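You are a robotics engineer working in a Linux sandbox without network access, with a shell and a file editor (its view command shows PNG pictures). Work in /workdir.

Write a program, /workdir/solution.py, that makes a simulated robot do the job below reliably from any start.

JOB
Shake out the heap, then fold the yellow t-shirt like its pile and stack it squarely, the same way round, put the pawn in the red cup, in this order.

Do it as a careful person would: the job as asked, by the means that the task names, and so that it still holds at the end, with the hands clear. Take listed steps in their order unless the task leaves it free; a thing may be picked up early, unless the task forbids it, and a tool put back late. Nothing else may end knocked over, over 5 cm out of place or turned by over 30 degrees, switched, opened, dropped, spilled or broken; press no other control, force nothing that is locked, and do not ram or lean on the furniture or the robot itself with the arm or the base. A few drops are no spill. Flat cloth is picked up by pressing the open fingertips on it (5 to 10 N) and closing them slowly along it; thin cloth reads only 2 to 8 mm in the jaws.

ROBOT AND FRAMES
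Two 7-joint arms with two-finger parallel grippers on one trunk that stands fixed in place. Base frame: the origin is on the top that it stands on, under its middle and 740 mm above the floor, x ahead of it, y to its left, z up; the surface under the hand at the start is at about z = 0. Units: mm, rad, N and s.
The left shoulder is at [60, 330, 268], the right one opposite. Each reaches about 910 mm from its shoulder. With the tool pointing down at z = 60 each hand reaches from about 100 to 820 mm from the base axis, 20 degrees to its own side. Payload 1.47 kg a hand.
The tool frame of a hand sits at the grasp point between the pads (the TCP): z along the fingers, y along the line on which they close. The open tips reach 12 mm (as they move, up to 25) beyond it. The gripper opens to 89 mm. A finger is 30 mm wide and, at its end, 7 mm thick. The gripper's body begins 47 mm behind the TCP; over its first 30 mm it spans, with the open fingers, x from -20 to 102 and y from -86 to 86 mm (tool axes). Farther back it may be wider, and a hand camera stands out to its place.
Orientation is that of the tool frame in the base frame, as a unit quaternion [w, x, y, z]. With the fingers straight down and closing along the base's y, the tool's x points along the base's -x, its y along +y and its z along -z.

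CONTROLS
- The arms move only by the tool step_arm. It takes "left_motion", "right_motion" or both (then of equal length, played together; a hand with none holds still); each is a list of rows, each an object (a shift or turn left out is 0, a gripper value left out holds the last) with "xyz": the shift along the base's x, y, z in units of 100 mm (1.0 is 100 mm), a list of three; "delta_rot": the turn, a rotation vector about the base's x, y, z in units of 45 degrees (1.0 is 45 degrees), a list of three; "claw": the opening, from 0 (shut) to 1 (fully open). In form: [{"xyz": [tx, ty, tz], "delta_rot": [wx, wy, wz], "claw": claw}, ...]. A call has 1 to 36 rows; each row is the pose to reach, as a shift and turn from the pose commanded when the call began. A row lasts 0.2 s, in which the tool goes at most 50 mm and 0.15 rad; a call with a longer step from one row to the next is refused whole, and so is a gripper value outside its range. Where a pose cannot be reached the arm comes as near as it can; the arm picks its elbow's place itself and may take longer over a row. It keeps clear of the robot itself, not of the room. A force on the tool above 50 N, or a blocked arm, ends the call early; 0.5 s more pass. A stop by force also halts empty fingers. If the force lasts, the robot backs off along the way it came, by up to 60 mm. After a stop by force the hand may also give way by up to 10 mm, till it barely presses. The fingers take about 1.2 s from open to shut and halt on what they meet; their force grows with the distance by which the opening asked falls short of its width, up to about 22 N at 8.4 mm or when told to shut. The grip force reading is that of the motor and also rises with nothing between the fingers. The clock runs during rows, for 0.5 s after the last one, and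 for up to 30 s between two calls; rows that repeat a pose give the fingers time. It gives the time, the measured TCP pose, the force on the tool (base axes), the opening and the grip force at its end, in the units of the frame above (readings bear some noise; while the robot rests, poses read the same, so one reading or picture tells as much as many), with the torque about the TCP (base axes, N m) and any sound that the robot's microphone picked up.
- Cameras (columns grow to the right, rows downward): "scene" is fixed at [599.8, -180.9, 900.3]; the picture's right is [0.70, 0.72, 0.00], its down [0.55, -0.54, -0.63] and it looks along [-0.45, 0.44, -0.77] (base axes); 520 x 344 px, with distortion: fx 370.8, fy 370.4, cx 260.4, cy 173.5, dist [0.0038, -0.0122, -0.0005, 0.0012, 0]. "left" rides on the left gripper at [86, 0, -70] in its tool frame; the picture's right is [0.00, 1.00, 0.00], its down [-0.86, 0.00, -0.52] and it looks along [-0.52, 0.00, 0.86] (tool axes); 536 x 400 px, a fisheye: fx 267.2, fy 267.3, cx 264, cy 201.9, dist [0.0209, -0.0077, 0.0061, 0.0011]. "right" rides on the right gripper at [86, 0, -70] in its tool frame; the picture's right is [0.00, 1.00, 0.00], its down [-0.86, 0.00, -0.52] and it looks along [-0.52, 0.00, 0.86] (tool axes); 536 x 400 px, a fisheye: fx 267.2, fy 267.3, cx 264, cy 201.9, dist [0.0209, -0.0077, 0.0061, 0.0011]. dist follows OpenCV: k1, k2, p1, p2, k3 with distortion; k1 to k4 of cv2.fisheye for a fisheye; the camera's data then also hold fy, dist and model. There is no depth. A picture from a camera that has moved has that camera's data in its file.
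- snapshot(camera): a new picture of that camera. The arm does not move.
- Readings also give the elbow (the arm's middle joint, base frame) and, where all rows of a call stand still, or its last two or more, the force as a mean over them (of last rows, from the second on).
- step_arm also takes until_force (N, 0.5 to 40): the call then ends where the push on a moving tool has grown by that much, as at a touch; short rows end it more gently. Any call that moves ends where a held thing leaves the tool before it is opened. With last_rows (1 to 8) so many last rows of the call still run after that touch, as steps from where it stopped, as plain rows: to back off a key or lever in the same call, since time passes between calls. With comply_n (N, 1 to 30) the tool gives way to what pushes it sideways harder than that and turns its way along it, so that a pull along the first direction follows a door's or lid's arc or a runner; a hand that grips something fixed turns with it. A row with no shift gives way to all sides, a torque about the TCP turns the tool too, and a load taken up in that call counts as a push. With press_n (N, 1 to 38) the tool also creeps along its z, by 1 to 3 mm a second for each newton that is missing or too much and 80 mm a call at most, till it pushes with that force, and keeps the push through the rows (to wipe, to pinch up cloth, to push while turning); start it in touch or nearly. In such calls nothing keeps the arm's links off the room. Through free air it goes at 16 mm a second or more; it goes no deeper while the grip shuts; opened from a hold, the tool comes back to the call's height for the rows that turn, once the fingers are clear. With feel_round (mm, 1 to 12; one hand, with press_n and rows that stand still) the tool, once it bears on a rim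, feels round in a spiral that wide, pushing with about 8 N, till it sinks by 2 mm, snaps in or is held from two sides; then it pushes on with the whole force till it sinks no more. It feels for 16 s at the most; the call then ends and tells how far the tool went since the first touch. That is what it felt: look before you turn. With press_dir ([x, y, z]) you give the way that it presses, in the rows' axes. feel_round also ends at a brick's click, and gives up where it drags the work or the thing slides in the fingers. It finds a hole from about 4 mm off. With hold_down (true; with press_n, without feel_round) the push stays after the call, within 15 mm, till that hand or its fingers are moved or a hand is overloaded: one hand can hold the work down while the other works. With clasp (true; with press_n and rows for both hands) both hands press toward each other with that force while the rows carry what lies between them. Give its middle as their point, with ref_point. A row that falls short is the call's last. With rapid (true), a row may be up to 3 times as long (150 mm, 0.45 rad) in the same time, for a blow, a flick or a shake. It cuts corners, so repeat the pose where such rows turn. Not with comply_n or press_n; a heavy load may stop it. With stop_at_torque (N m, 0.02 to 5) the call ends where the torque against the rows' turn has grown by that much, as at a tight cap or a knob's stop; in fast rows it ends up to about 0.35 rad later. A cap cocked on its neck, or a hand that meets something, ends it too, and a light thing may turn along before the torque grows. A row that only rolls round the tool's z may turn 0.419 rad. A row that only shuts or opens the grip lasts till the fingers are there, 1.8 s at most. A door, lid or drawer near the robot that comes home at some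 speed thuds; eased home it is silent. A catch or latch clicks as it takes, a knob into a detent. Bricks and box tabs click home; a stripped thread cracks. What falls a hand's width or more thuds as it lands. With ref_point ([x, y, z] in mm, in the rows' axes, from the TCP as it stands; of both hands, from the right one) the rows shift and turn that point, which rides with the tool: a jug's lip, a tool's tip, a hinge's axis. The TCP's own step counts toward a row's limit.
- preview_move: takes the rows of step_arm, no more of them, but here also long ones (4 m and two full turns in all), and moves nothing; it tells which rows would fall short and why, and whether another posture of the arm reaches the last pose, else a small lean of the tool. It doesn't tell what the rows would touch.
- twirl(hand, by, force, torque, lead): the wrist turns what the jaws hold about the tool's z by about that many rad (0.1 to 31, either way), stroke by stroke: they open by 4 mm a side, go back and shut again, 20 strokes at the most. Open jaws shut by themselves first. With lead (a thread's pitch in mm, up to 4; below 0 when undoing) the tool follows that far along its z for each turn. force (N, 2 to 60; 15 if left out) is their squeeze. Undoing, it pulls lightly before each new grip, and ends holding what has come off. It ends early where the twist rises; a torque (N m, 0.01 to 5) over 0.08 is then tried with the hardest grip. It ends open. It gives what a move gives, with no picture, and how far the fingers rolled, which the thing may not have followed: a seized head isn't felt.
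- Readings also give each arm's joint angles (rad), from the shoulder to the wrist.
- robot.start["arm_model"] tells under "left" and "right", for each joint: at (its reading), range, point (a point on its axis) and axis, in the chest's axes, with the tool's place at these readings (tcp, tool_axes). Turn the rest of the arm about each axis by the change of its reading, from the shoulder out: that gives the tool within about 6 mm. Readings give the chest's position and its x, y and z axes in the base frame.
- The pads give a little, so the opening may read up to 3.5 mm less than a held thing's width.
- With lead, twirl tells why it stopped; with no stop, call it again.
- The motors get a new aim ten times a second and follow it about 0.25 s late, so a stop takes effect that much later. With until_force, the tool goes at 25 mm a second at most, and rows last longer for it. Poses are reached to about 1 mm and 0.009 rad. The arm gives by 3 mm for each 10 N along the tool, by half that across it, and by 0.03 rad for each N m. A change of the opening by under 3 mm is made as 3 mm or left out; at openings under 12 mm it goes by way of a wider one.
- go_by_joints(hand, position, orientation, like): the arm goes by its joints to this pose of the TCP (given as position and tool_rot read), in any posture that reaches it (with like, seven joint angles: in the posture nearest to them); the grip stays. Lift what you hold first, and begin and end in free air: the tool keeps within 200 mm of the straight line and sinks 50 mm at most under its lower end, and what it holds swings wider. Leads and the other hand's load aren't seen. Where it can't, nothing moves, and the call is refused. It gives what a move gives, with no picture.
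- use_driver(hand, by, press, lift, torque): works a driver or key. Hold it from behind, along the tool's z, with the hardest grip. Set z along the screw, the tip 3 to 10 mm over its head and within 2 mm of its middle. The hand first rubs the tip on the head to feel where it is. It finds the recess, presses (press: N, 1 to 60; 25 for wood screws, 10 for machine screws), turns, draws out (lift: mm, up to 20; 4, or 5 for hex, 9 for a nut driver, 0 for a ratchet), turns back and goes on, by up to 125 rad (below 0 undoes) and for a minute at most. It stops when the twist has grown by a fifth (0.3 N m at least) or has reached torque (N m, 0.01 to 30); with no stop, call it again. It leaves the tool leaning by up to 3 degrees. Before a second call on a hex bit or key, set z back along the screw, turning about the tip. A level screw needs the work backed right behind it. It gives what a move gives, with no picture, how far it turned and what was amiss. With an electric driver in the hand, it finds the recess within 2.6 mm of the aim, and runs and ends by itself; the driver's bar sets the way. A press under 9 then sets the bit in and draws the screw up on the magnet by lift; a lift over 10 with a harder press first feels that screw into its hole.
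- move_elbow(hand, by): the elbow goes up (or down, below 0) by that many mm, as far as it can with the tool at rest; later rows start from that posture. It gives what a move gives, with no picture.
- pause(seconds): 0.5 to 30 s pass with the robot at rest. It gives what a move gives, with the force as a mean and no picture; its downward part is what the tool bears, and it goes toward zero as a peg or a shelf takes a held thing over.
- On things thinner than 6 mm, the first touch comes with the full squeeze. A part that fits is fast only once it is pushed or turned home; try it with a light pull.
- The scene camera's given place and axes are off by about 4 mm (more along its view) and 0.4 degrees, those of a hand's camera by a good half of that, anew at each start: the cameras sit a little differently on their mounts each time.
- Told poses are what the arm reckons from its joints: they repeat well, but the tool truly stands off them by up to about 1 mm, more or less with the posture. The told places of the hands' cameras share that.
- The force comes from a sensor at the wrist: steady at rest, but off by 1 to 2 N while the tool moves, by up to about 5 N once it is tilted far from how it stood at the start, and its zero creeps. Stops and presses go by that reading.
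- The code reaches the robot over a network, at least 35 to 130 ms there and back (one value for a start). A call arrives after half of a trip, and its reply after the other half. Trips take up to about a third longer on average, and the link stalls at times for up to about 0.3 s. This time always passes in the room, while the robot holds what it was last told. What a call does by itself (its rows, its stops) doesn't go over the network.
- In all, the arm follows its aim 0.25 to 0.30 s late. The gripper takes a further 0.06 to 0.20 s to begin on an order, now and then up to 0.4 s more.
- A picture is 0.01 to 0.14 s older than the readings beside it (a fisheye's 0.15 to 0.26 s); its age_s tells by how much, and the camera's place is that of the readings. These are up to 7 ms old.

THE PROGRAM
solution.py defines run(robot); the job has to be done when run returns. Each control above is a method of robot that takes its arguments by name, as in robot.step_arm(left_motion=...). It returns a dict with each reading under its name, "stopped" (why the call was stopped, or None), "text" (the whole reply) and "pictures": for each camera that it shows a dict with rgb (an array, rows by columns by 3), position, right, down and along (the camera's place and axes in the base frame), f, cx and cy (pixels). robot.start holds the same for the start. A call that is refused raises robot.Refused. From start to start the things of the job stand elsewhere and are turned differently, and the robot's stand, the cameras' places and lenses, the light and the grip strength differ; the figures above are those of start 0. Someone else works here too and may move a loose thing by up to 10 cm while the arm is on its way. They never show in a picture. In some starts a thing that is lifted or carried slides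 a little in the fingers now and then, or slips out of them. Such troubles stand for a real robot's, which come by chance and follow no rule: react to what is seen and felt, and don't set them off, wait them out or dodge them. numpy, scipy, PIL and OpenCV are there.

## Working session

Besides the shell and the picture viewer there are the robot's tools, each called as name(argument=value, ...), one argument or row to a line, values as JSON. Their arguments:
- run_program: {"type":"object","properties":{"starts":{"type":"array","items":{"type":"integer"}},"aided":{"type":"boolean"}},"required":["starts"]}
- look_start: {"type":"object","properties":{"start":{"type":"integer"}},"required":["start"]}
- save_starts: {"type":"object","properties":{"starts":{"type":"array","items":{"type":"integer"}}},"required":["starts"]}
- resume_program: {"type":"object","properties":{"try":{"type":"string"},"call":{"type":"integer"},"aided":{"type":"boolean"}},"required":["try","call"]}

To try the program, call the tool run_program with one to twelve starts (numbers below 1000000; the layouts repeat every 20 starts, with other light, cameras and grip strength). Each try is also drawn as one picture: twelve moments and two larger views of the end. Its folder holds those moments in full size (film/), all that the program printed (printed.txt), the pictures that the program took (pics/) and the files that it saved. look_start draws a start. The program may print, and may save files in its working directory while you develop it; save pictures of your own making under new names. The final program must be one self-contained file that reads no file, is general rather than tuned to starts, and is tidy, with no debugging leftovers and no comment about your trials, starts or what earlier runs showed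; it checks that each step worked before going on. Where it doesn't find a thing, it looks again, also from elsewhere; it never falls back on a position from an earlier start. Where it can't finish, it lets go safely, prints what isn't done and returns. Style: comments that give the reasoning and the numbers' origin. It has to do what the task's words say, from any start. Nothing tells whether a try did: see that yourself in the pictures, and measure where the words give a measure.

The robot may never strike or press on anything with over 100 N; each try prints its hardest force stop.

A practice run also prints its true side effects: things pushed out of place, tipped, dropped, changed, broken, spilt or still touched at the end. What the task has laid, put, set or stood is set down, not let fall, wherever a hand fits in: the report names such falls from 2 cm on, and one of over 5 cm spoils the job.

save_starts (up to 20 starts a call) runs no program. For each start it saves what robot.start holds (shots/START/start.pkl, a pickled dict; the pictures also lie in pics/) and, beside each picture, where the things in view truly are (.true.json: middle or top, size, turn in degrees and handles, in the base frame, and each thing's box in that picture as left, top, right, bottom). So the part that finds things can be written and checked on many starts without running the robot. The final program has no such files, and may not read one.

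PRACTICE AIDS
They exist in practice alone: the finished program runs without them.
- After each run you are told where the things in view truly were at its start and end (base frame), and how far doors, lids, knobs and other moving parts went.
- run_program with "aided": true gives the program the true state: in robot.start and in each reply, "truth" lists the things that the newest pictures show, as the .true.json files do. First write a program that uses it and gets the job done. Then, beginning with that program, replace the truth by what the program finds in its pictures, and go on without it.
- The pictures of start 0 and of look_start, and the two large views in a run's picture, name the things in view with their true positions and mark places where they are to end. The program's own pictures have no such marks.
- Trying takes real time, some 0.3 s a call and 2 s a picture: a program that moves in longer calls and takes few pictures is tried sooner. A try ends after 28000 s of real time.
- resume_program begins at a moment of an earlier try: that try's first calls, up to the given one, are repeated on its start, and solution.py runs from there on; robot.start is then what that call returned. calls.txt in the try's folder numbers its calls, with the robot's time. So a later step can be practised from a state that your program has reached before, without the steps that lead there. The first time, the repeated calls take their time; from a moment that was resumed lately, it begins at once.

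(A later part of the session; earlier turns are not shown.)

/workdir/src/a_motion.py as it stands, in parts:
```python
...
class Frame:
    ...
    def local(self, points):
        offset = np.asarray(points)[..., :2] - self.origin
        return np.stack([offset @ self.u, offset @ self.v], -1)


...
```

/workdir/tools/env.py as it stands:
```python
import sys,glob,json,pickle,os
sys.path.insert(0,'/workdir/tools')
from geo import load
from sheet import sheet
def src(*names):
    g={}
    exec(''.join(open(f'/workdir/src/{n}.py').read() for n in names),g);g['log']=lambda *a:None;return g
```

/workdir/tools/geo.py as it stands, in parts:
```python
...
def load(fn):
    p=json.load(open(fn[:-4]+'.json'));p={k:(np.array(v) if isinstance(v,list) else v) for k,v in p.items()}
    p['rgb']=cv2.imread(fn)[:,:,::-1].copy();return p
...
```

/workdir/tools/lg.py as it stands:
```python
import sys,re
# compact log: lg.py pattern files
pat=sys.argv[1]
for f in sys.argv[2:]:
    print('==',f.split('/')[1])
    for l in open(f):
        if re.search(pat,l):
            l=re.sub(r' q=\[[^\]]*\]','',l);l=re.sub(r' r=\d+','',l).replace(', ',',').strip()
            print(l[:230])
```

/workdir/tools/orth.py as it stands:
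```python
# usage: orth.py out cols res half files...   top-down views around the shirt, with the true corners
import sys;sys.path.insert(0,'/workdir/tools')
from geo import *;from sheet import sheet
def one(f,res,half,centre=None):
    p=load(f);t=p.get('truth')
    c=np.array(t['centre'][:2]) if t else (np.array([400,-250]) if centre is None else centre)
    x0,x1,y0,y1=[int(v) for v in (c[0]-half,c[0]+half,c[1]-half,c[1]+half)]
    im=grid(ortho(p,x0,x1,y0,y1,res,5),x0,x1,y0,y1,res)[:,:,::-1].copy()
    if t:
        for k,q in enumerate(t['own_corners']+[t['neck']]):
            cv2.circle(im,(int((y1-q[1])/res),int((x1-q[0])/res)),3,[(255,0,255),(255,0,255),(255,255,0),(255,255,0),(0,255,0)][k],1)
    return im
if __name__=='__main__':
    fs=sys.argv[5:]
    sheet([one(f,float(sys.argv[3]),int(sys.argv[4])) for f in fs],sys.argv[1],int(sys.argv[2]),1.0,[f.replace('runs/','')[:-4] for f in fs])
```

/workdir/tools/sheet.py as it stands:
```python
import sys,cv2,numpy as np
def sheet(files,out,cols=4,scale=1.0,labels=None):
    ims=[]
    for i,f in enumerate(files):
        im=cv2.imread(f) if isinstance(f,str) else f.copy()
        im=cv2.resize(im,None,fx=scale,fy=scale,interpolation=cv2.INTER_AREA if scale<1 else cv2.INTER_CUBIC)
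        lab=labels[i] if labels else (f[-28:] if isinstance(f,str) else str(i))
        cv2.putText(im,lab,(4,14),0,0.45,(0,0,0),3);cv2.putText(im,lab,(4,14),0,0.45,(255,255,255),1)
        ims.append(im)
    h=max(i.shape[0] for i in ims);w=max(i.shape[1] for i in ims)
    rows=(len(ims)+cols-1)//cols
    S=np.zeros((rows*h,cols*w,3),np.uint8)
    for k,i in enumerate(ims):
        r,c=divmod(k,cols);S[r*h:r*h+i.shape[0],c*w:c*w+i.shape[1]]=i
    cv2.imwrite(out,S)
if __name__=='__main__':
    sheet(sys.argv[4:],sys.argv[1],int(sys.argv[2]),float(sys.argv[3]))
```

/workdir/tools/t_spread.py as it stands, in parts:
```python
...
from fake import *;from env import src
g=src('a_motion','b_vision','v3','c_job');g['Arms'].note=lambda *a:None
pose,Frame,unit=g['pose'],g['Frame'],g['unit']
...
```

run_program(
  starts=[0,2,3,4,5,6,13,14,16,17,18,19],
  aided=true,
)

```text
start 0: the program ran to its end; ended at 489 s after 244 calls; force stops 0; side effects: none; picture: runs/024_start0/film.png
truly, at the start (base frame, mm): yellow t-shirt middle [369.0, 13.0, 35.0], its own corners (two of the hem, then the upper outer ends) [[468.0, 31.0, 2.0], [381.0, 50.0, 2.0], [291.0, 76.0, 6.0], [407.0, -79.0, 1.0]], the middle of its top edge [273.0, -24.0, 8.0], 22% lying open; pawn middle [217.0, 608.0, 23.0], turned -74.0 degrees; red cup middle [342.0, 625.0, 29.0], turned -106.0 degrees; folded yellow t-shirt middle [399.0, 292.0, 30.0], turned -66.0 degrees; folded yellow t-shirt middle [396.0, 287.0, 10.0], turned -69.0 degrees
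truly, at the end (base frame, mm): yellow t-shirt middle [505.0, -64.0, 5.0], its own corners (two of the hem, then the upper outer ends) [[322.0, 86.0, 15.0], [331.0, -188.0, 1.0], [552.0, -188.0, 1.0], [589.0, 119.0, 1.0]], the middle of its top edge [680.0, -83.0, 2.0], 89% lying open; pawn middle [341.0, 627.0, 27.0], turned -88.0 degrees; red cup middle [342.0, 625.0, 29.0], turned -106.0 degrees; folded green shorts middle [296.0, -337.0, 23.0], turned -89.0 degrees; reel holder middle [310.0, -500.0, 22.0], turned 0.0 degrees; folded green shorts middle [283.0, -347.0, 7.0], turned -91.0 degrees; black cord reel middle [402.0, -580.0, 21.0], turned -90.0 degrees; red cord reel middle [341.0, -580.0, 21.0], turned -90.0 degrees; folded yellow t-shirt middle [399.0, 292.0, 30.0], turned -66.0 degrees; orange cord reel middle [279.0, -580.0, 21.0], turned -90.0 degrees; green shorts middle [574.0, -591.0, 22.0], its own corners (two of the hem, then the upper outer ends) [[551.0, -647.0, 2.0], [557.0, -539.0, 1.0], [580.0, -544.0, 15.0], [602.0, -552.0, 1.0]], the middle of its top edge [559.0, -505.0, 24.0], 28% lying open; folded yellow t-shirt middle [396.0, 287.0, 10.0], turned -69.0 degrees; white cord reel middle [217.0, -580.0, 21.0], turned -90.0 degrees
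Not done: the yellow t-shirt is not neatly stacked on its pile (time).

start 2: the program ran to its end; ended at 270 s after 141 calls; force stops 0; side effects: none; picture: runs/024_start2/film.png
truly, at the start (base frame, mm): yellow t-shirt middle [321.0, -243.0, 35.0], its own corners (two of the hem, then the upper outer ends) [[222.0, -261.0, 2.0], [309.0, -280.0, 2.0], [399.0, -306.0, 6.0], [283.0, -151.0, 1.0]], the middle of its top edge [417.0, -206.0, 8.0], 23% lying open; pawn middle [201.0, 314.0, 23.0], turned -117.0 degrees; red cup middle [409.0, 218.0, 29.0], turned -91.0 degrees; folded yellow t-shirt middle [230.0, 102.0, 30.0], turned -100.0 degrees; folded yellow t-shirt middle [222.0, 96.0, 10.0], turned -103.0 degrees
truly, at the end (base frame, mm): yellow t-shirt middle [228.0, 98.0, 55.0], its own corners (two of the hem, then the upper outer ends) [[341.0, 107.0, 51.0], [307.0, 39.0, 55.0], [215.0, 59.0, 49.0], [223.0, 145.0, 48.0]], the middle of its top edge [314.0, 68.0, 54.0], 28% lying open; pawn middle [406.0, 221.0, 27.0], turned 168.0 degrees; red cup middle [409.0, 218.0, 29.0], turned -91.0 degrees; folded yellow t-shirt middle [230.0, 102.0, 30.0], turned -100.0 degrees; folded yellow t-shirt middle [222.0, 96.0, 10.0], turned -103.0 degrees

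start 3: the program ran to its end; ended at 303 s after 159 calls; force stops 0; side effects: none; picture: runs/024_start3/film.png
truly, at the start (base frame, mm): yellow t-shirt middle [369.0, -187.0, 35.0], its own corners (two of the hem, then the upper outer ends) [[468.0, -169.0, 2.0], [381.0, -150.0, 2.0], [291.0, -124.0, 6.0], [407.0, -279.0, 1.0]], the middle of its top edge [273.0, -224.0, 8.0], 22% lying open; pawn middle [210.0, 421.0, 23.0], turned -114.0 degrees; red cup middle [336.0, 450.0, 29.0], turned -84.0 degrees; folded yellow t-shirt middle [402.0, 108.0, 30.0], turned -81.0 degrees; folded yellow t-shirt middle [397.0, 104.0, 10.0], turned -84.0 degrees
truly, at the end (base frame, mm): yellow t-shirt middle [406.0, 106.0, 54.0], its own corners (two of the hem, then the upper outer ends) [[496.0, 156.0, 50.0], [517.0, 95.0, 47.0], [391.0, 66.0, 49.0], [402.0, 151.0, 57.0]], the middle of its top edge [496.0, 124.0, 46.0], 28% lying open; pawn middle [329.0, 453.0, 27.0], turned -129.0 degrees; red cup middle [336.0, 450.0, 29.0], turned -84.0 degrees; folded green shorts middle [296.0, -537.0, 23.0], turned -89.0 degrees; folded green shorts middle [283.0, -547.0, 7.0], turned -91.0 degrees; folded yellow t-shirt middle [402.0, 108.0, 30.0], turned -81.0 degrees; folded yellow t-shirt middle [397.0, 104.0, 10.0], turned -84.0 degrees

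start 4: the program ran to its end; ended at 260 s after 139 calls; force stops 0; side effects: none; picture: runs/024_start4/film.png
truly, at the start (base frame, mm): yellow t-shirt middle [371.0, -193.0, 35.0], its own corners (two of the hem, then the upper outer ends) [[272.0, -211.0, 2.0], [359.0, -230.0, 2.0], [449.0, -256.0, 6.0], [333.0, -101.0, 1.0]], the middle of its top edge [467.0, -156.0, 8.0], 23% lying open; pawn middle [201.0, 392.0, 23.0], turned -56.0 degrees; red cup middle [322.0, 367.0, 29.0], turned -107.0 degrees; folded yellow t-shirt middle [428.0, 140.0, 30.0], turned -105.0 degrees; folded yellow t-shirt middle [418.0, 134.0, 10.0], turned -108.0 degrees
truly, at the end (base frame, mm): yellow t-shirt middle [419.0, 135.0, 54.0], its own corners (two of the hem, then the upper outer ends) [[528.0, 151.0, 53.0], [485.0, 81.0, 54.0], [407.0, 75.0, 49.0], [391.0, 166.0, 51.0]], the middle of its top edge [496.0, 104.0, 52.0], 29% lying open; pawn middle [323.0, 372.0, 27.0], turned -116.0 degrees; red cup middle [322.0, 367.0, 29.0], turned -107.0 degrees; folded yellow t-shirt middle [428.0, 140.0, 30.0], turned -105.0 degrees; folded yellow t-shirt middle [418.0, 134.0, 10.0], turned -108.0 degrees

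start 5: the program ran to its end; ended at 312 s after 164 calls; force stops 0; side effects: none; picture: runs/024_start5/film.png
truly, at the start (base frame, mm): yellow t-shirt middle [319.0, -237.0, 35.0], its own corners (two of the hem, then the upper outer ends) [[418.0, -219.0, 2.0], [331.0, -200.0, 2.0], [241.0, -174.0, 6.0], [357.0, -329.0, 1.0]], the middle of its top edge [223.0, -274.0, 8.0], 22% lying open; pawn middle [157.0, 268.0, 23.0], turned -67.0 degrees; red cup middle [321.0, 273.0, 29.0], turned -110.0 degrees; folded yellow t-shirt middle [274.0, 69.0, 30.0], turned -75.0 degrees; folded yellow t-shirt middle [270.0, 64.0, 10.0], turned -78.0 degrees
truly, at the end (base frame, mm): yellow t-shirt middle [278.0, 59.0, 53.0], its own corners (two of the hem, then the upper outer ends) [[366.0, 117.0, 54.0], [395.0, 45.0, 46.0], [295.0, 14.0, 50.0], [254.0, 79.0, 45.0]], the middle of its top edge [359.0, 73.0, 48.0], 29% lying open; pawn middle [316.0, 285.0, 27.0], turned -106.0 degrees; red cup middle [321.0, 273.0, 29.0], turned -110.0 degrees; folded yellow t-shirt middle [274.0, 69.0, 30.0], turned -75.0 degrees; folded yellow t-shirt middle [270.0, 64.0, 10.0], turned -78.0 degrees

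start 6: the program ran to its end; ended at 584 s after 300 calls; force stops 0; side effects: none; picture: runs/024_start6/film.png
truly, at the start (base frame, mm): yellow t-shirt middle [371.0, 7.0, 35.0], its own corners (two of the hem, then the upper outer ends) [[272.0, -11.0, 2.0], [359.0, -30.0, 2.0], [449.0, -56.0, 6.0], [333.0, 99.0, 1.0]], the middle of its top edge [467.0, 44.0, 8.0], 23% lying open; pawn middle [183.0, 604.0, 23.0], turned -109.0 degrees; red cup middle [457.0, 555.0, 29.0], turned -122.0 degrees; folded yellow t-shirt middle [391.0, 278.0, 30.0], turned -68.0 degrees; folded yellow t-shirt middle [387.0, 273.0, 10.0], turned -71.0 degrees
truly, at the end (base frame, mm): yellow t-shirt middle [378.0, 271.0, 55.0], its own corners (two of the hem, then the upper outer ends) [[458.0, 376.0, 53.0], [494.0, 318.0, 56.0], [416.0, 244.0, 57.0], [280.0, 247.0, 18.0]], the middle of its top edge [439.0, 264.0, 84.0], 32% lying open; pawn middle [455.0, 553.0, 27.0], turned -123.0 degrees; red cup middle [457.0, 555.0, 29.0], turned -122.0 degrees; folded yellow t-shirt middle [391.0, 293.0, 30.0], turned -66.0 degrees; folded yellow t-shirt middle [388.0, 288.0, 10.0], turned -69.0 degrees; folded green shorts middle [291.0, -346.0, 23.0], turned -89.0 degrees; reel holder middle [310.0, -500.0, 22.0], turned 0.0 degrees; black cord reel middle [402.0, -580.0, 21.0], turned -90.0 degrees; folded green shorts middle [272.0, -353.0, 7.0], turned -97.0 degrees; red cord reel middle [341.0, -580.0, 21.0], turned -90.0 degrees; orange cord reel middle [279.0, -580.0, 21.0], turned -90.0 degrees; green shorts middle [574.0, -591.0, 22.0], its own corners (two of the hem, then the upper outer ends) [[551.0, -647.0, 2.0], [557.0, -539.0, 1.0],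 [580.0, -544.0, 15.0], [602.0, -552.0, 1.0]], the middle of its top edge [559.0, -505.0, 24.0], 28% lying open; white cord reel middle [217.0, -580.0, 21.0], turned -90.0 degrees
Not done: the yellow t-shirt is not neatly stacked on its pile (the shirt does not lie face up on the pile).

start 13: the program ran to its end; ended at 311 s after 163 calls; force stops 0; side effects: none; picture: runs/024_start13/film.png
truly, at the start (base frame, mm): yellow t-shirt middle [319.0, -237.0, 35.0], its own corners (two of the hem, then the upper outer ends) [[418.0, -219.0, 2.0], [331.0, -200.0, 2.0], [241.0, -174.0, 6.0], [357.0, -329.0, 1.0]], the middle of its top edge [223.0, -274.0, 8.0], 22% lying open; pawn middle [186.0, 369.0, 23.0], turned -70.0 degrees; red cup middle [410.0, 235.0, 29.0], turned -85.0 degrees; folded yellow t-shirt middle [319.0, -10.0, 30.0], turned -64.0 degrees; folded yellow t-shirt middle [316.0, -17.0, 10.0], turned -67.0 degrees
truly, at the end (base frame, mm): yellow t-shirt middle [319.0, -11.0, 53.0], its own corners (two of the hem, then the upper outer ends) [[382.0, 101.0, 44.0], [443.0, -69.0, 23.0], [300.0, -51.0, 46.0], [262.0, 33.0, 56.0]], the middle of its top edge [399.0, 17.0, 48.0], 32% lying open; pawn middle [412.0, 238.0, 27.0], turned -161.0 degrees; red cup middle [410.0, 235.0, 29.0], turned -85.0 degrees; folded yellow t-shirt middle [319.0, -10.0, 30.0], turned -64.0 degrees; folded yellow t-shirt middle [316.0, -17.0, 10.0], turned -67.0 degrees

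start 14: the program ran to its end; ended at 277 s after 143 calls; force stops 0; side effects: none; picture: runs/024_start14/film.png
truly, at the start (base frame, mm): yellow t-shirt middle [321.0, -243.0, 35.0], its own corners (two of the hem, then the upper outer ends) [[222.0, -261.0, 2.0], [309.0, -280.0, 2.0], [399.0, -306.0, 6.0], [283.0, -151.0, 1.0]], the middle of its top edge [417.0, -206.0, 8.0], 23% lying open; pawn middle [154.0, 262.0, 23.0], turned -61.0 degrees; red cup middle [336.0, 358.0, 29.0], turned -69.0 degrees; folded yellow t-shirt middle [321.0, 35.0, 30.0], turned -70.0 degrees; folded yellow t-shirt middle [317.0, 31.0, 10.0], turned -73.0 degrees
truly, at the end (base frame, mm): yellow t-shirt middle [322.0, 43.0, 53.0], its own corners (two of the hem, then the upper outer ends) [[405.0, 125.0, 47.0], [425.0, 30.0, 53.0], [329.0, 1.0, 49.0], [319.0, 84.0, 53.0]], the middle of its top edge [413.0, 56.0, 50.0], 29% lying open; pawn middle [329.0, 369.0, 27.0], turned -91.0 degrees; red cup middle [337.0, 358.0, 29.0], turned -68.0 degrees; folded yellow t-shirt middle [321.0, 35.0, 30.0], turned -70.0 degrees; folded yellow t-shirt middle [317.0, 31.0, 10.0], turned -73.0 degrees

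start 16: the program ran to its end; ended at 472 s after 238 calls; force stops 0; side effects: none; picture: runs/024_start16/film.png
truly, at the start (base frame, mm): yellow t-shirt middle [371.0, 7.0, 35.0], its own corners (two of the hem, then the upper outer ends) [[272.0, -11.0, 2.0], [359.0, -30.0, 2.0], [449.0, -56.0, 6.0], [333.0, 99.0, 1.0]], the middle of its top edge [467.0, 44.0, 8.0], 23% lying open; pawn middle [173.0, 604.0, 23.0], turned -95.0 degrees; red cup middle [342.0, 578.0, 29.0], turned -69.0 degrees; folded yellow t-shirt middle [396.0, 312.0, 30.0], turned -97.0 degrees
truly, at the end (base frame, mm): yellow t-shirt middle [580.0, -94.0, 15.0], its own corners (two of the hem, then the upper outer ends) [[587.0, 114.0, 2.0], [557.0, 25.0, 5.0], [560.0, -107.0, 25.0], [463.0, -138.0, 4.0]], the middle of its top edge [617.0, -231.0, 25.0], 39% lying open; pawn middle [343.0, 577.0, 27.0], turned -94.0 degrees; red cup middle [342.0, 578.0, 29.0], turned -69.0 degrees; folded yellow t-shirt middle [397.0, 312.0, 30.0], turned -97.0 degrees; folded yellow t-shirt middle [389.0, 305.0, 10.0], turned -100.0 degrees; folded green shorts middle [296.0, -338.0, 23.0], turned -89.0 degrees; reel holder middle [310.0, -500.0, 22.0], turned 0.0 degrees; black cord reel middle [402.0, -580.0, 21.0], turned -90.0 degrees; folded green shorts middle [283.0, -347.0, 7.0], turned -91.0 degrees; red cord reel middle [341.0, -580.0, 21.0], turned -90.0 degrees; orange cord reel middle [279.0, -580.0, 21.0], turned -90.0 degrees; green shorts middle [574.0, -591.0, 22.0], its own corners (two of the hem, then the upper outer ends) [[551.0, -647.0, 2.0], [557.0, -539.0, 1.0], [580.0, -544.0, 15.0], [602.0, -552.0, 1.0]], the middle of its top edge [559.0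, -505.0, 24.0], 28% lying open; white cord reel middle [217.0, -580.0, 21.0], turned -90.0 degrees
Not done: the yellow t-shirt is not neatly stacked on its pile (time).

start 17: the program ran to its end; ended at 538 s after 284 calls; force stops 0; side effects: none; picture: runs/024_start17/film.png
truly, at the start (base frame, mm): yellow t-shirt middle [319.0, -237.0, 35.0], its own corners (two of the hem, then the upper outer ends) [[418.0, -219.0, 2.0], [331.0, -200.0, 2.0], [241.0, -174.0, 6.0], [357.0, -329.0, 1.0]], the middle of its top edge [223.0, -274.0, 8.0], 22% lying open; pawn middle [184.0, 282.0, 23.0], turned -122.0 degrees; red cup middle [357.0, 314.0, 29.0], turned -74.0 degrees; folded yellow t-shirt middle [376.0, 67.0, 30.0], turned -63.0 degrees; folded yellow t-shirt middle [373.0, 60.0, 10.0], turned -66.0 degrees
truly, at the end (base frame, mm): yellow t-shirt middle [379.0, 69.0, 54.0], its own corners (two of the hem, then the upper outer ends) [[452.0, 165.0, 58.0], [504.0, 64.0, 49.0], [356.0, 57.0, 50.0], [359.0, 63.0, 55.0]], the middle of its top edge [456.0, 117.0, 56.0], 32% lying open; pawn middle [361.0, 317.0, 27.0], turned -165.0 degrees; red cup middle [357.0, 314.0, 29.0], turned -74.0 degrees; folded yellow t-shirt middle [377.0, 68.0, 30.0], turned -63.0 degrees; folded yellow t-shirt middle [374.0, 61.0, 10.0], turned -66.0 degrees
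Not done: the yellow t-shirt is not neatly stacked on its pile (the shirt sticks out over the pile).

start 18: the program ran to its end; ended at 576 s after 293 calls; force stops 0; side effects: none; picture: runs/024_start18/film.png
truly, at the start (base frame, mm): yellow t-shirt middle [321.0, -243.0, 35.0], its own corners (two of the hem, then the upper outer ends) [[222.0, -261.0, 2.0], [309.0, -280.0, 2.0], [399.0, -306.0, 6.0], [283.0, -151.0, 1.0]], the middle of its top edge [417.0, -206.0, 8.0], 23% lying open; pawn middle [196.0, 256.0, 23.0], turned -109.0 degrees; red cup middle [388.0, 244.0, 29.0], turned -120.0 degrees; folded yellow t-shirt middle [192.0, 108.0, 30.0], turned -94.0 degrees; folded yellow t-shirt middle [186.0, 102.0, 10.0], turned -97.0 degrees
truly, at the end (base frame, mm): yellow t-shirt middle [180.0, 125.0, 59.0], its own corners (two of the hem, then the upper outer ends) [[294.0, 162.0, 59.0], [290.0, 54.0, 53.0], [166.0, 89.0, 51.0], [158.0, 169.0, 53.0]], the middle of its top edge [242.0, 149.0, 69.0], 30% lying open; pawn middle [387.0, 248.0, 27.0], turned -139.0 degrees; red cup middle [388.0, 244.0, 29.0], turned -120.0 degrees; folded yellow t-shirt middle [186.0, 104.0, 10.0], turned -96.0 degrees
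Not done: the yellow t-shirt is not neatly stacked on its pile (the shirt does not lie face up on the pile).

start 19: the program ran to its end; ended at 273 s after 144 calls; force stops 0; side effects: none; picture: runs/024_start19/film.png
truly, at the start (base frame, mm): yellow t-shirt middle [321.0, -243.0, 35.0], its own corners (two of the hem, then the upper outer ends) [[222.0, -261.0, 2.0], [309.0, -280.0, 2.0], [399.0, -306.0, 6.0], [283.0, -151.0, 1.0]], the middle of its top edge [417.0, -206.0, 8.0], 23% lying open; pawn middle [171.0, 217.0, 23.0], turned -120.0 degrees; red cup middle [288.0, 240.0, 29.0], turned -97.0 degrees; folded yellow t-shirt middle [330.0, -2.0, 30.0], turned -109.0 degrees; folded yellow t-shirt middle [318.0, -8.0, 10.0], turned -112.0 degrees
truly, at the end (base frame, mm): yellow t-shirt middle [330.0, -4.0, 54.0], its own corners (two of the hem, then the upper outer ends) [[438.0, 0.0, 54.0], [405.0, -88.0, 54.0], [317.0, -58.0, 49.0], [323.0, 27.0, 57.0]], the middle of its top edge [411.0, -42.0, 48.0], 28% lying open; pawn middle [287.0, 240.0, 27.0], turned -135.0 degrees; red cup middle [288.0, 240.0, 29.0], turned -97.0 degrees; folded yellow t-shirt middle [330.0, -2.0, 30.0], turned -109.0 degrees; folded yellow t-shirt middle [318.0, -8.0, 10.0], turned -112.0 degrees
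```

```bash
cd /workdir; python3 tools/lg.py "^SETBACK|^placed|^held|^ROOM|^REFUSED|^packet|hardest" runs/024_start{0,2,3,4,5,6,13,14,16,17,18,19}/log.txt | cut -c1-140; cat > tools/zoom.py <<'E'
# zoom.py out cols scale half files... : crops round the picture's yellow middle
import sys,cv2,numpy as np;sys.path.insert(0,'/workdir/tools')
from sheet import sheet
from geo import load
from env import src
g=src('a_motion','b_vision')
ims=[];h=int(sys.argv[4])
for f in sys.argv[5:]:
    p=load(f);t=p.get('truth');c=g['project'](p,t['centre']).astype(int) if t else np.array([268,120])
    im=cv2.copyMakeBorder(cv2.imread(f),h,h,h,h,0);ims.append(im[c[1]:c[1]+2*h,c[0]:c[0]+2*h])
sheet(ims,sys.argv[1],int(sys.argv[2]),float(sys.argv[3]),[f.replace('runs/','')[:-4] for f in sys.argv[5:]])
E
python3 tools/zoom.py /tmp/a.png 5 1.65 105 runs/024*/v*_placed.png
```

```text
== 024_start0
packet [599,-47] 0.0 [188,184] 0.88
packet [563,-127] 48.58 [185,186] 0.88
held -51.29 63.71
SETBACK the shirt does not lie face up on the pile
SETBACK the arms cannot get there
SETBACK time
== 024_start2
packet [544,-186] -1.25 [194,196] 0.86
packet [506,-152] 50.19 [193,194] 0.87
held -54.28 63.36
placed [-88,-93] [91,106] [-5,-2] -5.73 size [165,188]
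== 024_start3
packet [596,-186] 0.0 [190,194] 0.84
packet [566,-162] 48.58 [187,192] 0.85
REFUSED left [467,-178,124,-41,10,11]
held -52.23 63.72
placed [-94,-90] [89,111] [-3,7] 3.02 size [167,189]
== 024_start4
packet [594,-165] 1.22 [205,196] 0.88
packet [549,-161] 48.81 [197,195] 0.89
held -50.11 64.22
placed [-89,-92] [93,101] [-5,-7] -4.65 size [166,190]
== 024_start5
packet [544,-211] -1.3 [193,188] 0.87
packet [501,-157] 48.69 [189,187] 0.88
held -53.27 64.62
placed [-94,-90] [87,105] [-9,-6] 0.41 size [166,189]
== 024_start6
packet [600,-57] 0.74 [206,189] 0.86
packet [560,-141] 49.64 [200,187] 0.87
REFUSED left [461,-160,124,-40,10,11]
held -54.1 63.83
SETBACK the shirt does not lie face up on the pile
packet [592,-40] 3.88 [198,190] 0.85
packet [558,-140] 48.37 [188,187] 0.89
held -52.93 64.03
SETBACK the shirt does not lie face up on the pile
== 024_start13
packet [556,-318] -0.83 [205,184] 0.9
packet [527,-231] 47.73 [205,188] 0.89
held -47.82 63.35
placed [-97,-89] [100,103] [-5,-8] 3.35 size [164,187]
== 024_start14
packet [546,-254] 0.0 [190,194] 0.89
packet [508,-176] 45.0 [189,193] 0.88
held -52.32 63.95
placed [-81,-91] [99,106] [3,8] -7.56 size [166,190]
== 024_start16
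packet [600,-57] 0.0 [204,190] 0.88
packet [563,-135] 52.7 [193,188] 0.9
REFUSED left [465,-158,124,-37,9,12]
held -53.54 64.1
SETBACK the shirt does not lie face up on the pile
SETBACK the arms cannot get there
SETBACK time
== 024_start17
packet [523,-240] -0.97 [208,191] 0.87
packet [518,-158] 47.64 [206,193] 0.87
held -52.19 63.94
placed [-102,-90] [109,110] [5,0] 2.62 size [165,188]
SETBACK the shirt sticks out over the pile
SETBACK the pawn is not where it was seen
SETBACK the pawn is not where it was seen
== 024_start18
packet [552,-164] 0.0 [186,190] 0.89
packet [510,-158] 51.34 [185,186] 0.89
held -48.75 64.16
placed [-84,-90] [92,111] [-2,0] 2.82 size [164,188]
SETBACK test
packet [550,-146] 2.94 [187,192] 0.88
packet [509,-157] 48.81 [186,192] 0.87
held -50.2 64.28
SETBACK the shirt does not lie face up on the pile
== 024_start19
packet [546,-284] 0.0 [186,194] 0.89
packet [502,-217] 45.0 [180,193] 0.9
held -50.54 63.77
placed [-83,-90] [91,100] [1,9] -2.98 size [165,189]
```

View /tmp/a.png

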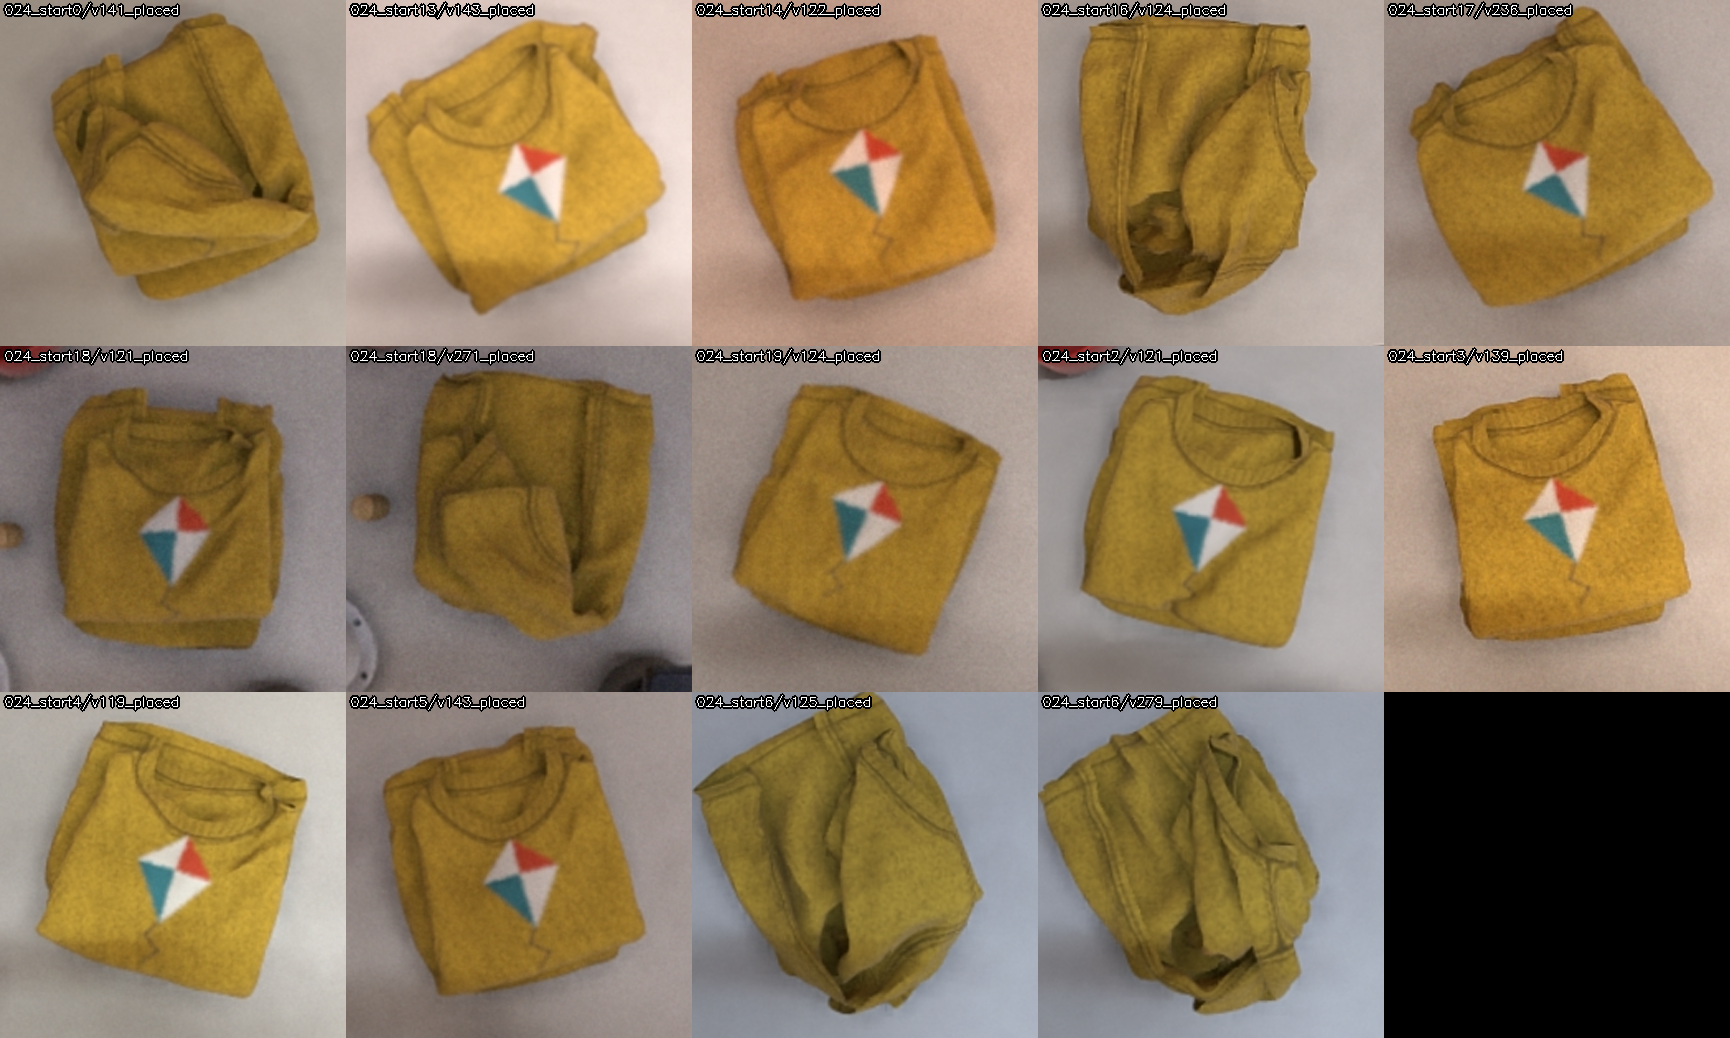

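```bash
cd /workdir; for s in 0 6 16 18 2 3 4 5 13 14 17 19; do echo -n "$s: "; awk '/snap.*spun/{f=1} /snap.*placed/{f=0;printf " || "} f' runs/024_start$s/log.txt | grep "scoop\|lay_on_pile" | sed 's/ q=\[[^]]*\]//g' | python3 -c "
import sys,re
print(' '.join('/'.join(h+o for h,o in re.findall(r'([LR])\[[^]]*\] F\[[^]]*\] o=([\d.]+)',l)) for l in sys.stdin))"; done; python3 tools/orth.py /tmp/a.png 7 1.15 140 runs/024*/v*_spun.png
```

```text
0: R5.9 L5.9 L5.6/R5.9 L5.6/R5.9 L5.6/R5.2
6: R5.3 L4.3 L4.3/R5.0 L4.3/R5.0 L4.0/R5.0 R4.3 L5.0 L4.3/R4.3 L4.3/R4.3 L4.0/R4.3
16: R6.4 L5.2 L5.2/R6.0 L5.2/R6.0 L5.2/R6.4
18: R7.9 L6.8 L6.5/R7.6 L6.5/R7.6 L5.0/R7.6 R4.7 L6.1 L6.1/R4.7 L5.0/R4.7 L4.7/R4.7
2: R6.4 L6.0 L5.3/R6.4 L5.3/R6.4 L4.8/R6.0
3: R6.4 L6.4 L6.1/R6.1 L6.1/R6.1 L6.4/R6.1
4: R6.3 L6.3 L5.3/R5.9 L5.3/R5.9 L5.0/R5.6
5: R5.5 L4.8 L4.8/R5.5 L4.4/R5.5 L4.0/R5.1
13: R6.3 L5.3 L5.0/R5.9 L5.0/R5.9 L4.3/R5.9
14: R6.8 L6.8 L6.8/R6.8 L6.8/R6.8 L6.5/R6.8
17: R6.4 L7.6 L7.2/R6.4 L7.2/R6.4 L6.4/R6.4
19: R8.0 L6.0 L6.0/R7.6 L5.6/R7.6 L5.6/R7.6
```

View /tmp/a.png

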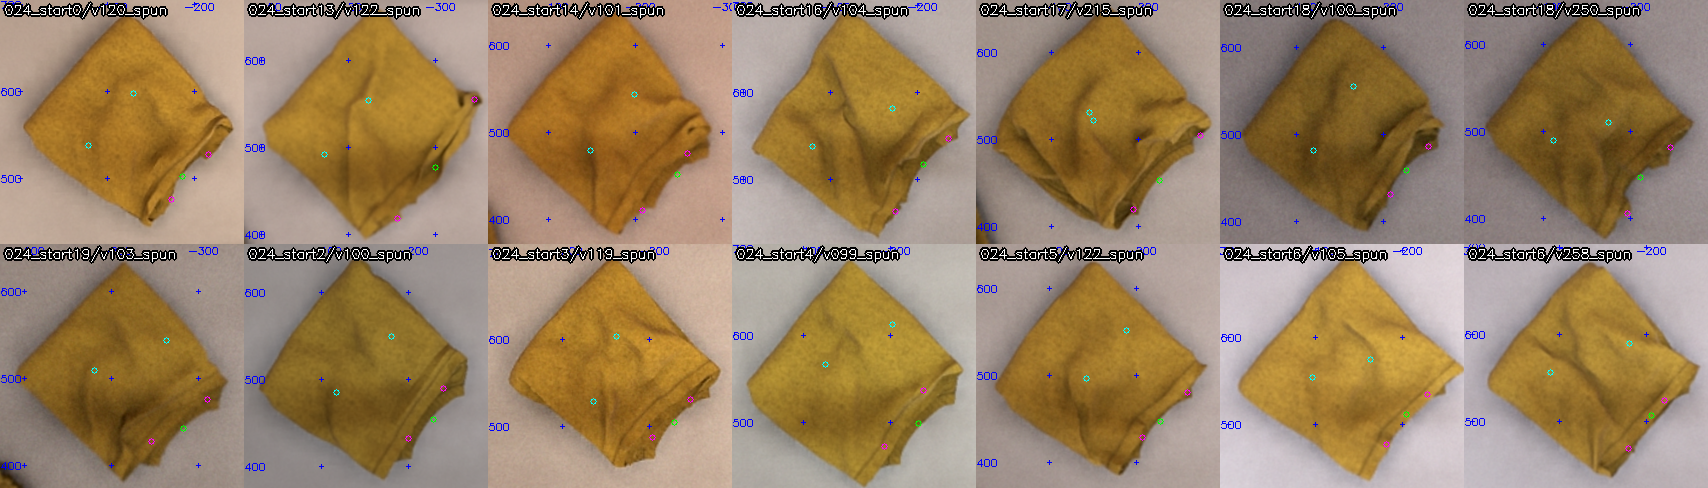

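```bash
cd /workdir; grep -h "left behind" runs/024_start{0,6,16,18,2,3}/log.txt | tr '\n' ';'; python3 tools/sheet.py /tmp/a.png 4 0.8 runs/024_start{0,16,18}/v*_lifted.png $(ls runs/024_start6/v*_lifted.png | head -2) runs/024_start2/v*_lifted.png; for s in 0 16; do grep -B6 -A3 "SETBACK the arms" runs/024_start$s/log.txt | cut -c1-400 | sed 's/, /,/g'; done
```

```text
left behind 0.0 0.0;left behind 0.0 0.0;left behind 0.0 0.0;left behind 0.0 0.0;left behind 0.0 0.0;left behind 0.0 0.0;left behind 0.0 0.0;left behind 0.0 0.0;[146] snap right take_off_pile {'own_corners': [[488,375,41],[527,299,36],[397,253,50],[379,336,66]],'neck': [436,371,66],'top_z': 106,'lies_open': 0.27}
[147] t=295.2 r=2039 swing R[405,270,183,0,0,0] F[0,0,1] o=88.7 q=[1.1,1.0,-0.1,0.7,0.0,1.5,1.0]  
[148] t=296.9 r=2048 pinch R[405,269,63,0,0,0] F[0,0,1] o=44.8 q=[1.1,1.0,-0.0,1.0,0.0,1.2,1.0]  
[149] t=298.2 r=2062 pinch R[406,269,54,0,0,0] F[0,0,2] o=44.8 q=[1.1,1.0,-0.0,1.0,0.0,1.2,1.0]  
[150] t=300.3 r=2093 pinch R[406,291,52,0,0,0] F[-1,-2,6] o=4.9 q=[1.1,1.1,-0.0,0.8,0.0,1.2,1.0]  
[151] t=301.6 r=2113 draw_out R[405,290,140,0,0,0] F[0,0,0] o=4.9 q=[1.1,1.2,-0.0,0.3,0.0,1.6,1.1]   NOTE right hand out of reach,approached as far as the arm can: row 3 (row 3: the arm is stretched; short by 19.0 mm and 0.0 rad)
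SETBACK the arms cannot get there
[152] t=306.7 r=2166 put_down R[531,-50,51,0,0,0] F[0,0,0] o=4.9 q=[0.7,0.5,-0.1,1.9,0.1,0.8,0.5]  
[153] t=309.0 r=2189 put_down R[531,-50,22,0,0,0] F[0,0,3] o=4.9 q=[0.7,0.5,-0.1,1.9,0.1,0.7,0.5]  STOP stopped in row 4 (right hand): the force on the tool changed by as much as was asked; the commanded pose now l
[154] t=311.1 r=2208 put_down L[569,335,470,0,30,0] F[0,-1,0] o=40.0 q=[-0.0,-0.3,-0.0,1.8,0.0,1.1,-0.0] R[530,-51,22,0,0,0] F[0,-1,2] o=39.6 q=[0.7,0.5,-0.1,1.9,0.1,0.7,0.5]  
[129] snap right take_off_pile {'own_corners': [[491,355,62],[490,250,66],[407,270,49],[264,318,1]],'neck': [426,236,75],'top_z': 91,'lies_open': 0.34}
[130] t=263.2 r=1824 swing R[399,286,174,0,5,0] F[0,0,0] o=88.8 q=[1.2,0.9,-0.1,0.7,0.0,1.4,1.1]  
[131] t=265.6 r=1843 pinch R[398,286,56,0,5,0] F[0,-1,2] o=44.5 q=[1.2,1.0,-0.1,1.0,0.0,1.1,1.1]  
[132] t=266.9 r=1862 pinch R[399,287,53,0,5,0] F[0,-1,4] o=44.5 q=[1.2,1.0,-0.1,1.0,0.0,1.1,1.1]  
[133] t=268.9 r=1908 pinch R[400,308,49,0,5,0] F[0,-3,6] o=3.6 q=[1.2,1.1,-0.1,0.7,0.0,1.2,1.1]  
[134] t=270.2 r=1931 draw_out R[398,308,131,0,5,0] F[0,0,0] o=3.6 q=[1.1,1.2,-0.1,0.4,0.0,1.5,1.1]   NOTE right hand out of reach,approached as far as the arm can: row 3 (row 3: the arm is stretched; short by 27.0 mm and 0.0 rad)
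SETBACK the arms cannot get there
[135] t=275.3 r=1995 put_down R[529,-55,50,0,5,0] F[0,-1,0] o=3.6 q=[0.8,0.4,-0.2,2.0,0.1,0.7,0.5]  
[136] t=277.4 r=2029 put_down R[529,-55,13,0,5,0] F[0,0,4] o=3.6 q=[0.8,0.5,-0.2,2.0,0.1,0.6,0.5]  
[137] t=280.4 r=2069 put_down L[569,335,470,0,30,0] F[-1,0,0] o=40.4 q=[-0.0,-0.3,0.0,1.8,0.0,1.1,-0.0] R[529,-54,14,0,5,0] F[0,0,1] o=39.3 q=[0.8,0.5,-0.2,2.0,0.1,0.6,0.5]  
```

View /tmp/a.png

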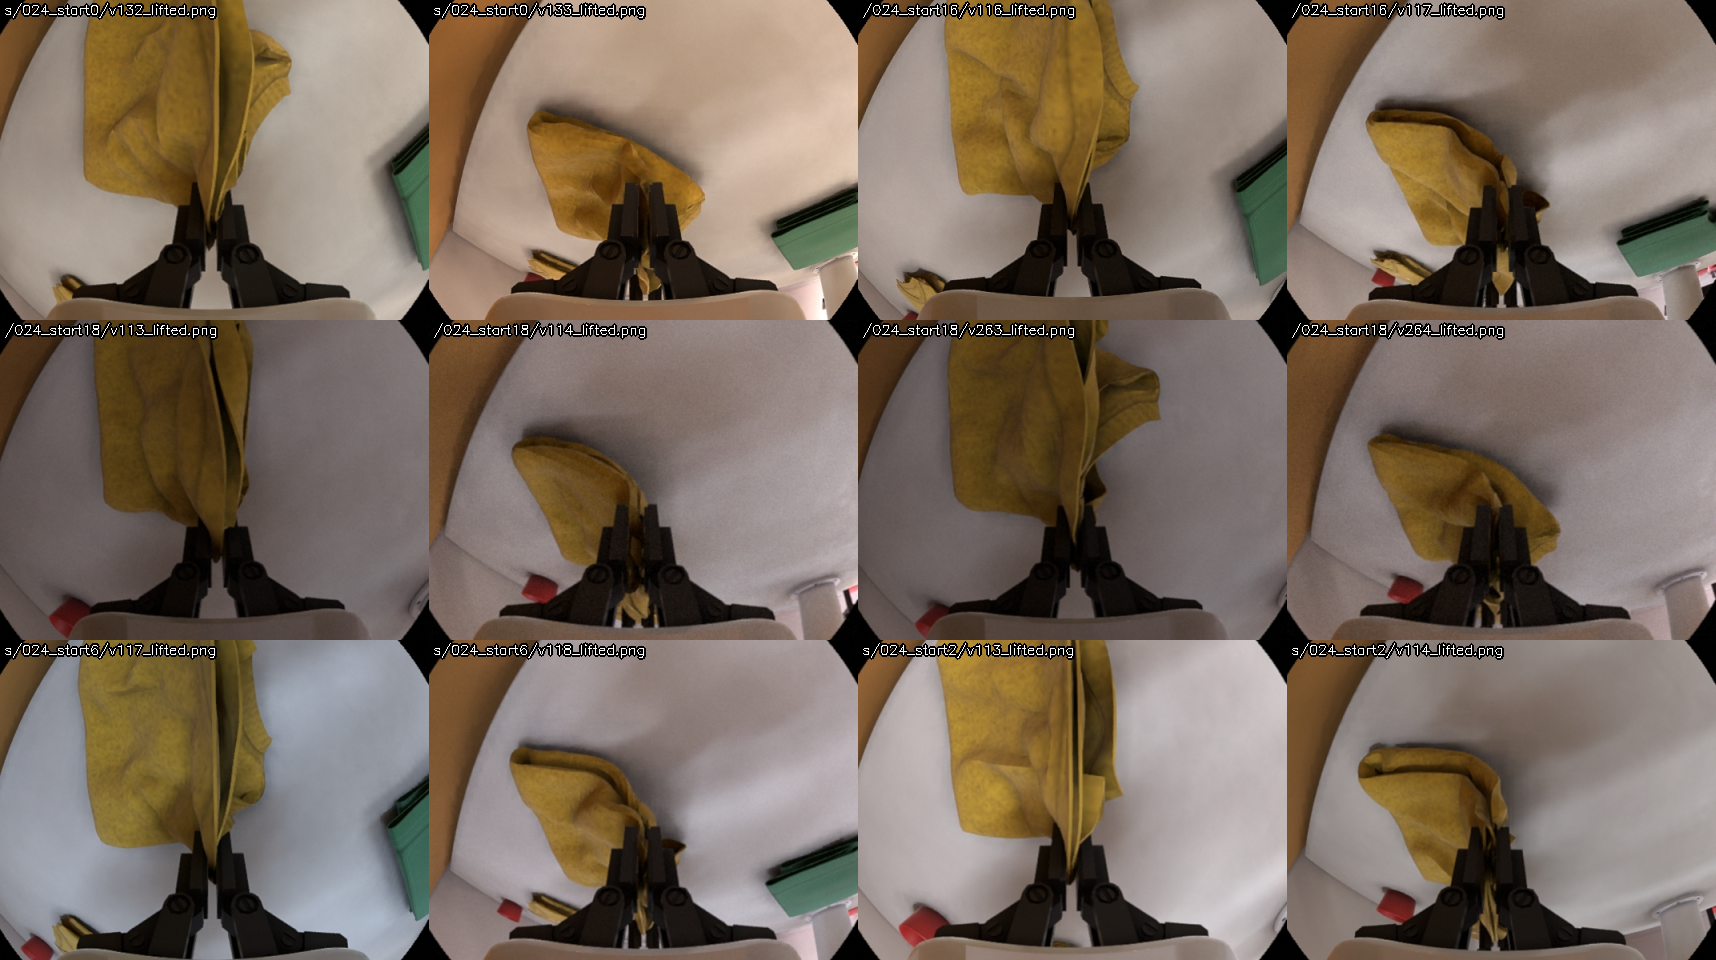

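```bash
cd /workdir; cat > /tmp/t3.py <<'E'
import sys,glob;sys.path.insert(0,'/workdir/tools')
from env import *
import numpy as np
g=src('a_motion','b_vision')
for d in sorted(glob.glob('runs/02[34]_*')):
    fs=sorted(glob.glob(d+'/v*_lifted.png'))
    for a,b in zip(fs[::2],fs[1::2]):
        out=[]
        ps=[load(a),load(b)]
        # frame from camera places
        eL,eR=[np.array(p['position']) for p in ps]
        tips=[np.array(p['position'])+np.c_[p['right'],p['down'],p['along']]@np.array([0,-86*-0.86+94.5*-0.52,-86*-0.52+94.5*0.86]) for p in ps]
        fr=g['Frame']((tips[0]+tips[1])/2,g['heading'](tips[0]-tips[1])-90)
        for p in ps:
            v=g['View'](p,3);m=g['morph'](v.yellow,2,4)&g['near'](fr.origin,130);l=fr.local(g['GRID'][m])
            l=l[np.abs(l[:,0])<85]
            out.append([int(l[l[:,0]>0][:,1].min()) if (l[:,0]>0).any() else None,int(l[l[:,0]<0][:,1].min())])
        print(a[5:-11],np.round(tips[0][2]),out)
E
python3 /tmp/t3.py; for s in 0 2 3 4 5 6 13 14 16 17 18 19; do echo "== $s"; grep -h "^strip\|^fold_in.*275\|^tighten" runs/024_start$s/log.txt | python3 -c "
import sys,re,ast
for l in sys.stdin:
    if l.startswith('strip'):
        a=[ast.literal_eval(x) for x in re.findall(r'\[[^]]*\]',l)];print('  w',[x+y for x,y in zip(a[1],a[2])][::2],'mid',[(x-y)//2-a[3][0] for x,y in zip(a[1],a[2])][::5])
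    else: print(l.strip().replace('fold_in ','').replace(' 275 edge',''),end='; ')"; done
```

```text
023_start14/v116 68.0 [[-32, -25], [-6, -1]]
023_start18/v112 68.0 [[-25, -25], [5, 5]]
023_start19/v150 65.0 [[-14, -11], [5, -2]]
023_start3/v132 66.0 [[-6, -4], [-4, 0]]
023_start4/v124 66.0 [[-24, -11], [-1, -2]]
023_start6/v115 68.0 [[-43, -29], [-83, -14]]
023_start9/v113 65.0 [[-24, -13], [0, 15]]
024_start0/v132 67.0 [[-52, -54], [-56, -51]]
024_start13/v135 67.0 [[-24, -22], [-20, -15]]
024_start14/v114 66.0 [[-24, -9], [0, 1]]
024_start16/v116 68.0 [[-42, -43], [-45, -8]]
024_start17/v228 67.0 [[-13, -27], [-11, -7]]
024_start18/v113 67.0 [[-23, -22], [-1, 3]]
024_start18/v263 68.0 [[-62, -62], [-62, -40]]
024_start19/v116 67.0 [[-26, -16], [0, 0]]
024_start2/v113 68.0 [[-34, -26], [-5, 1]]
024_start3/v131 65.0 [[-13, -15], [-5, -6]]
024_start4/v111 67.0 [[-19, -12], [-5, -3]]
024_start5/v135 69.0 [[-32, -14], [-12, -9]]
024_start6/v117 68.0 [[-36, -31], [-36, -5]]
024_start6/v270 68.0 [[-42, -31], [-46, -2]]
== 0
1 170.9; -1 169.42;   w [165, 178, 182, 180, 172, 166, 157, 141] mid [1, 0, 3, -3]
== 2
1 166.47; -1 161.72;   w [176, 187, 192, 190, 189, 176, 168, 160] mid [-2, 1, 4, 3]
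== 3
1 162.43; -1 173.57;   w [172, 178, 176, 176, 174, 168, 164, 156] mid [0, 1, 0, 1]
== 4
1 159.92; -1 177.59;   w [180, 182, 189, 189, 186, 179, 175, 166] mid [-4, -2, 3, 5]
== 5
1 162.5; -1 183.53;   w [170, 174, 176, 174, 170, 162, 156, 152] mid [13, 10, 13, 11]
== 6
1 177.54; -1 174.44;   w [174, 180, 192, 196, 196, 190, 178, 168] mid [-14, -10, -7, -8]
1 172.07; -1 164.21;   w [183, 191, 191, 186, 183, 176, 168, 160] mid [-20, -18, -13, -14]
tighten -1 90 103.03 14.17;   w [174, 177, 175, 178, 177, 174, 169, 162] mid [-14, -11, -11, -13]
== 13
1 163.31; -1 150.79;   w [189, 186, 190, 190, 185, 175, 164, 154] mid [-2, -9, -5, -7]
== 14
1 173.73; -1 166.44;   w [180, 186, 186, 182, 172, 160, 152, 144] mid [-6, -3, -6, -7]
== 16
1 174.13; -1 163.84;   w [186, 190, 192, 192, 190, 186, 182, 176] mid [-5, -5, -8, -9]
== 17
1 177.8; -1 168.23;   w [184, 186, 186, 194, 196, 192, 190, 184] mid [7, 5, 3, -3]
== 18
1 180.28; -1 166.04;   w [177, 177, 173, 170, 162, 158, 152, 148] mid [6, 0, -1, 3]
1 184.02; -1 167.96;   w [184, 186, 184, 180, 168, 160, 154, 144] mid [-2, 5, 6, 6]
== 19
1 162.35; -1 169.32;   w [180, 185, 186, 180, 174, 165, 154, 146] mid [6, 5, 6, 9]
```

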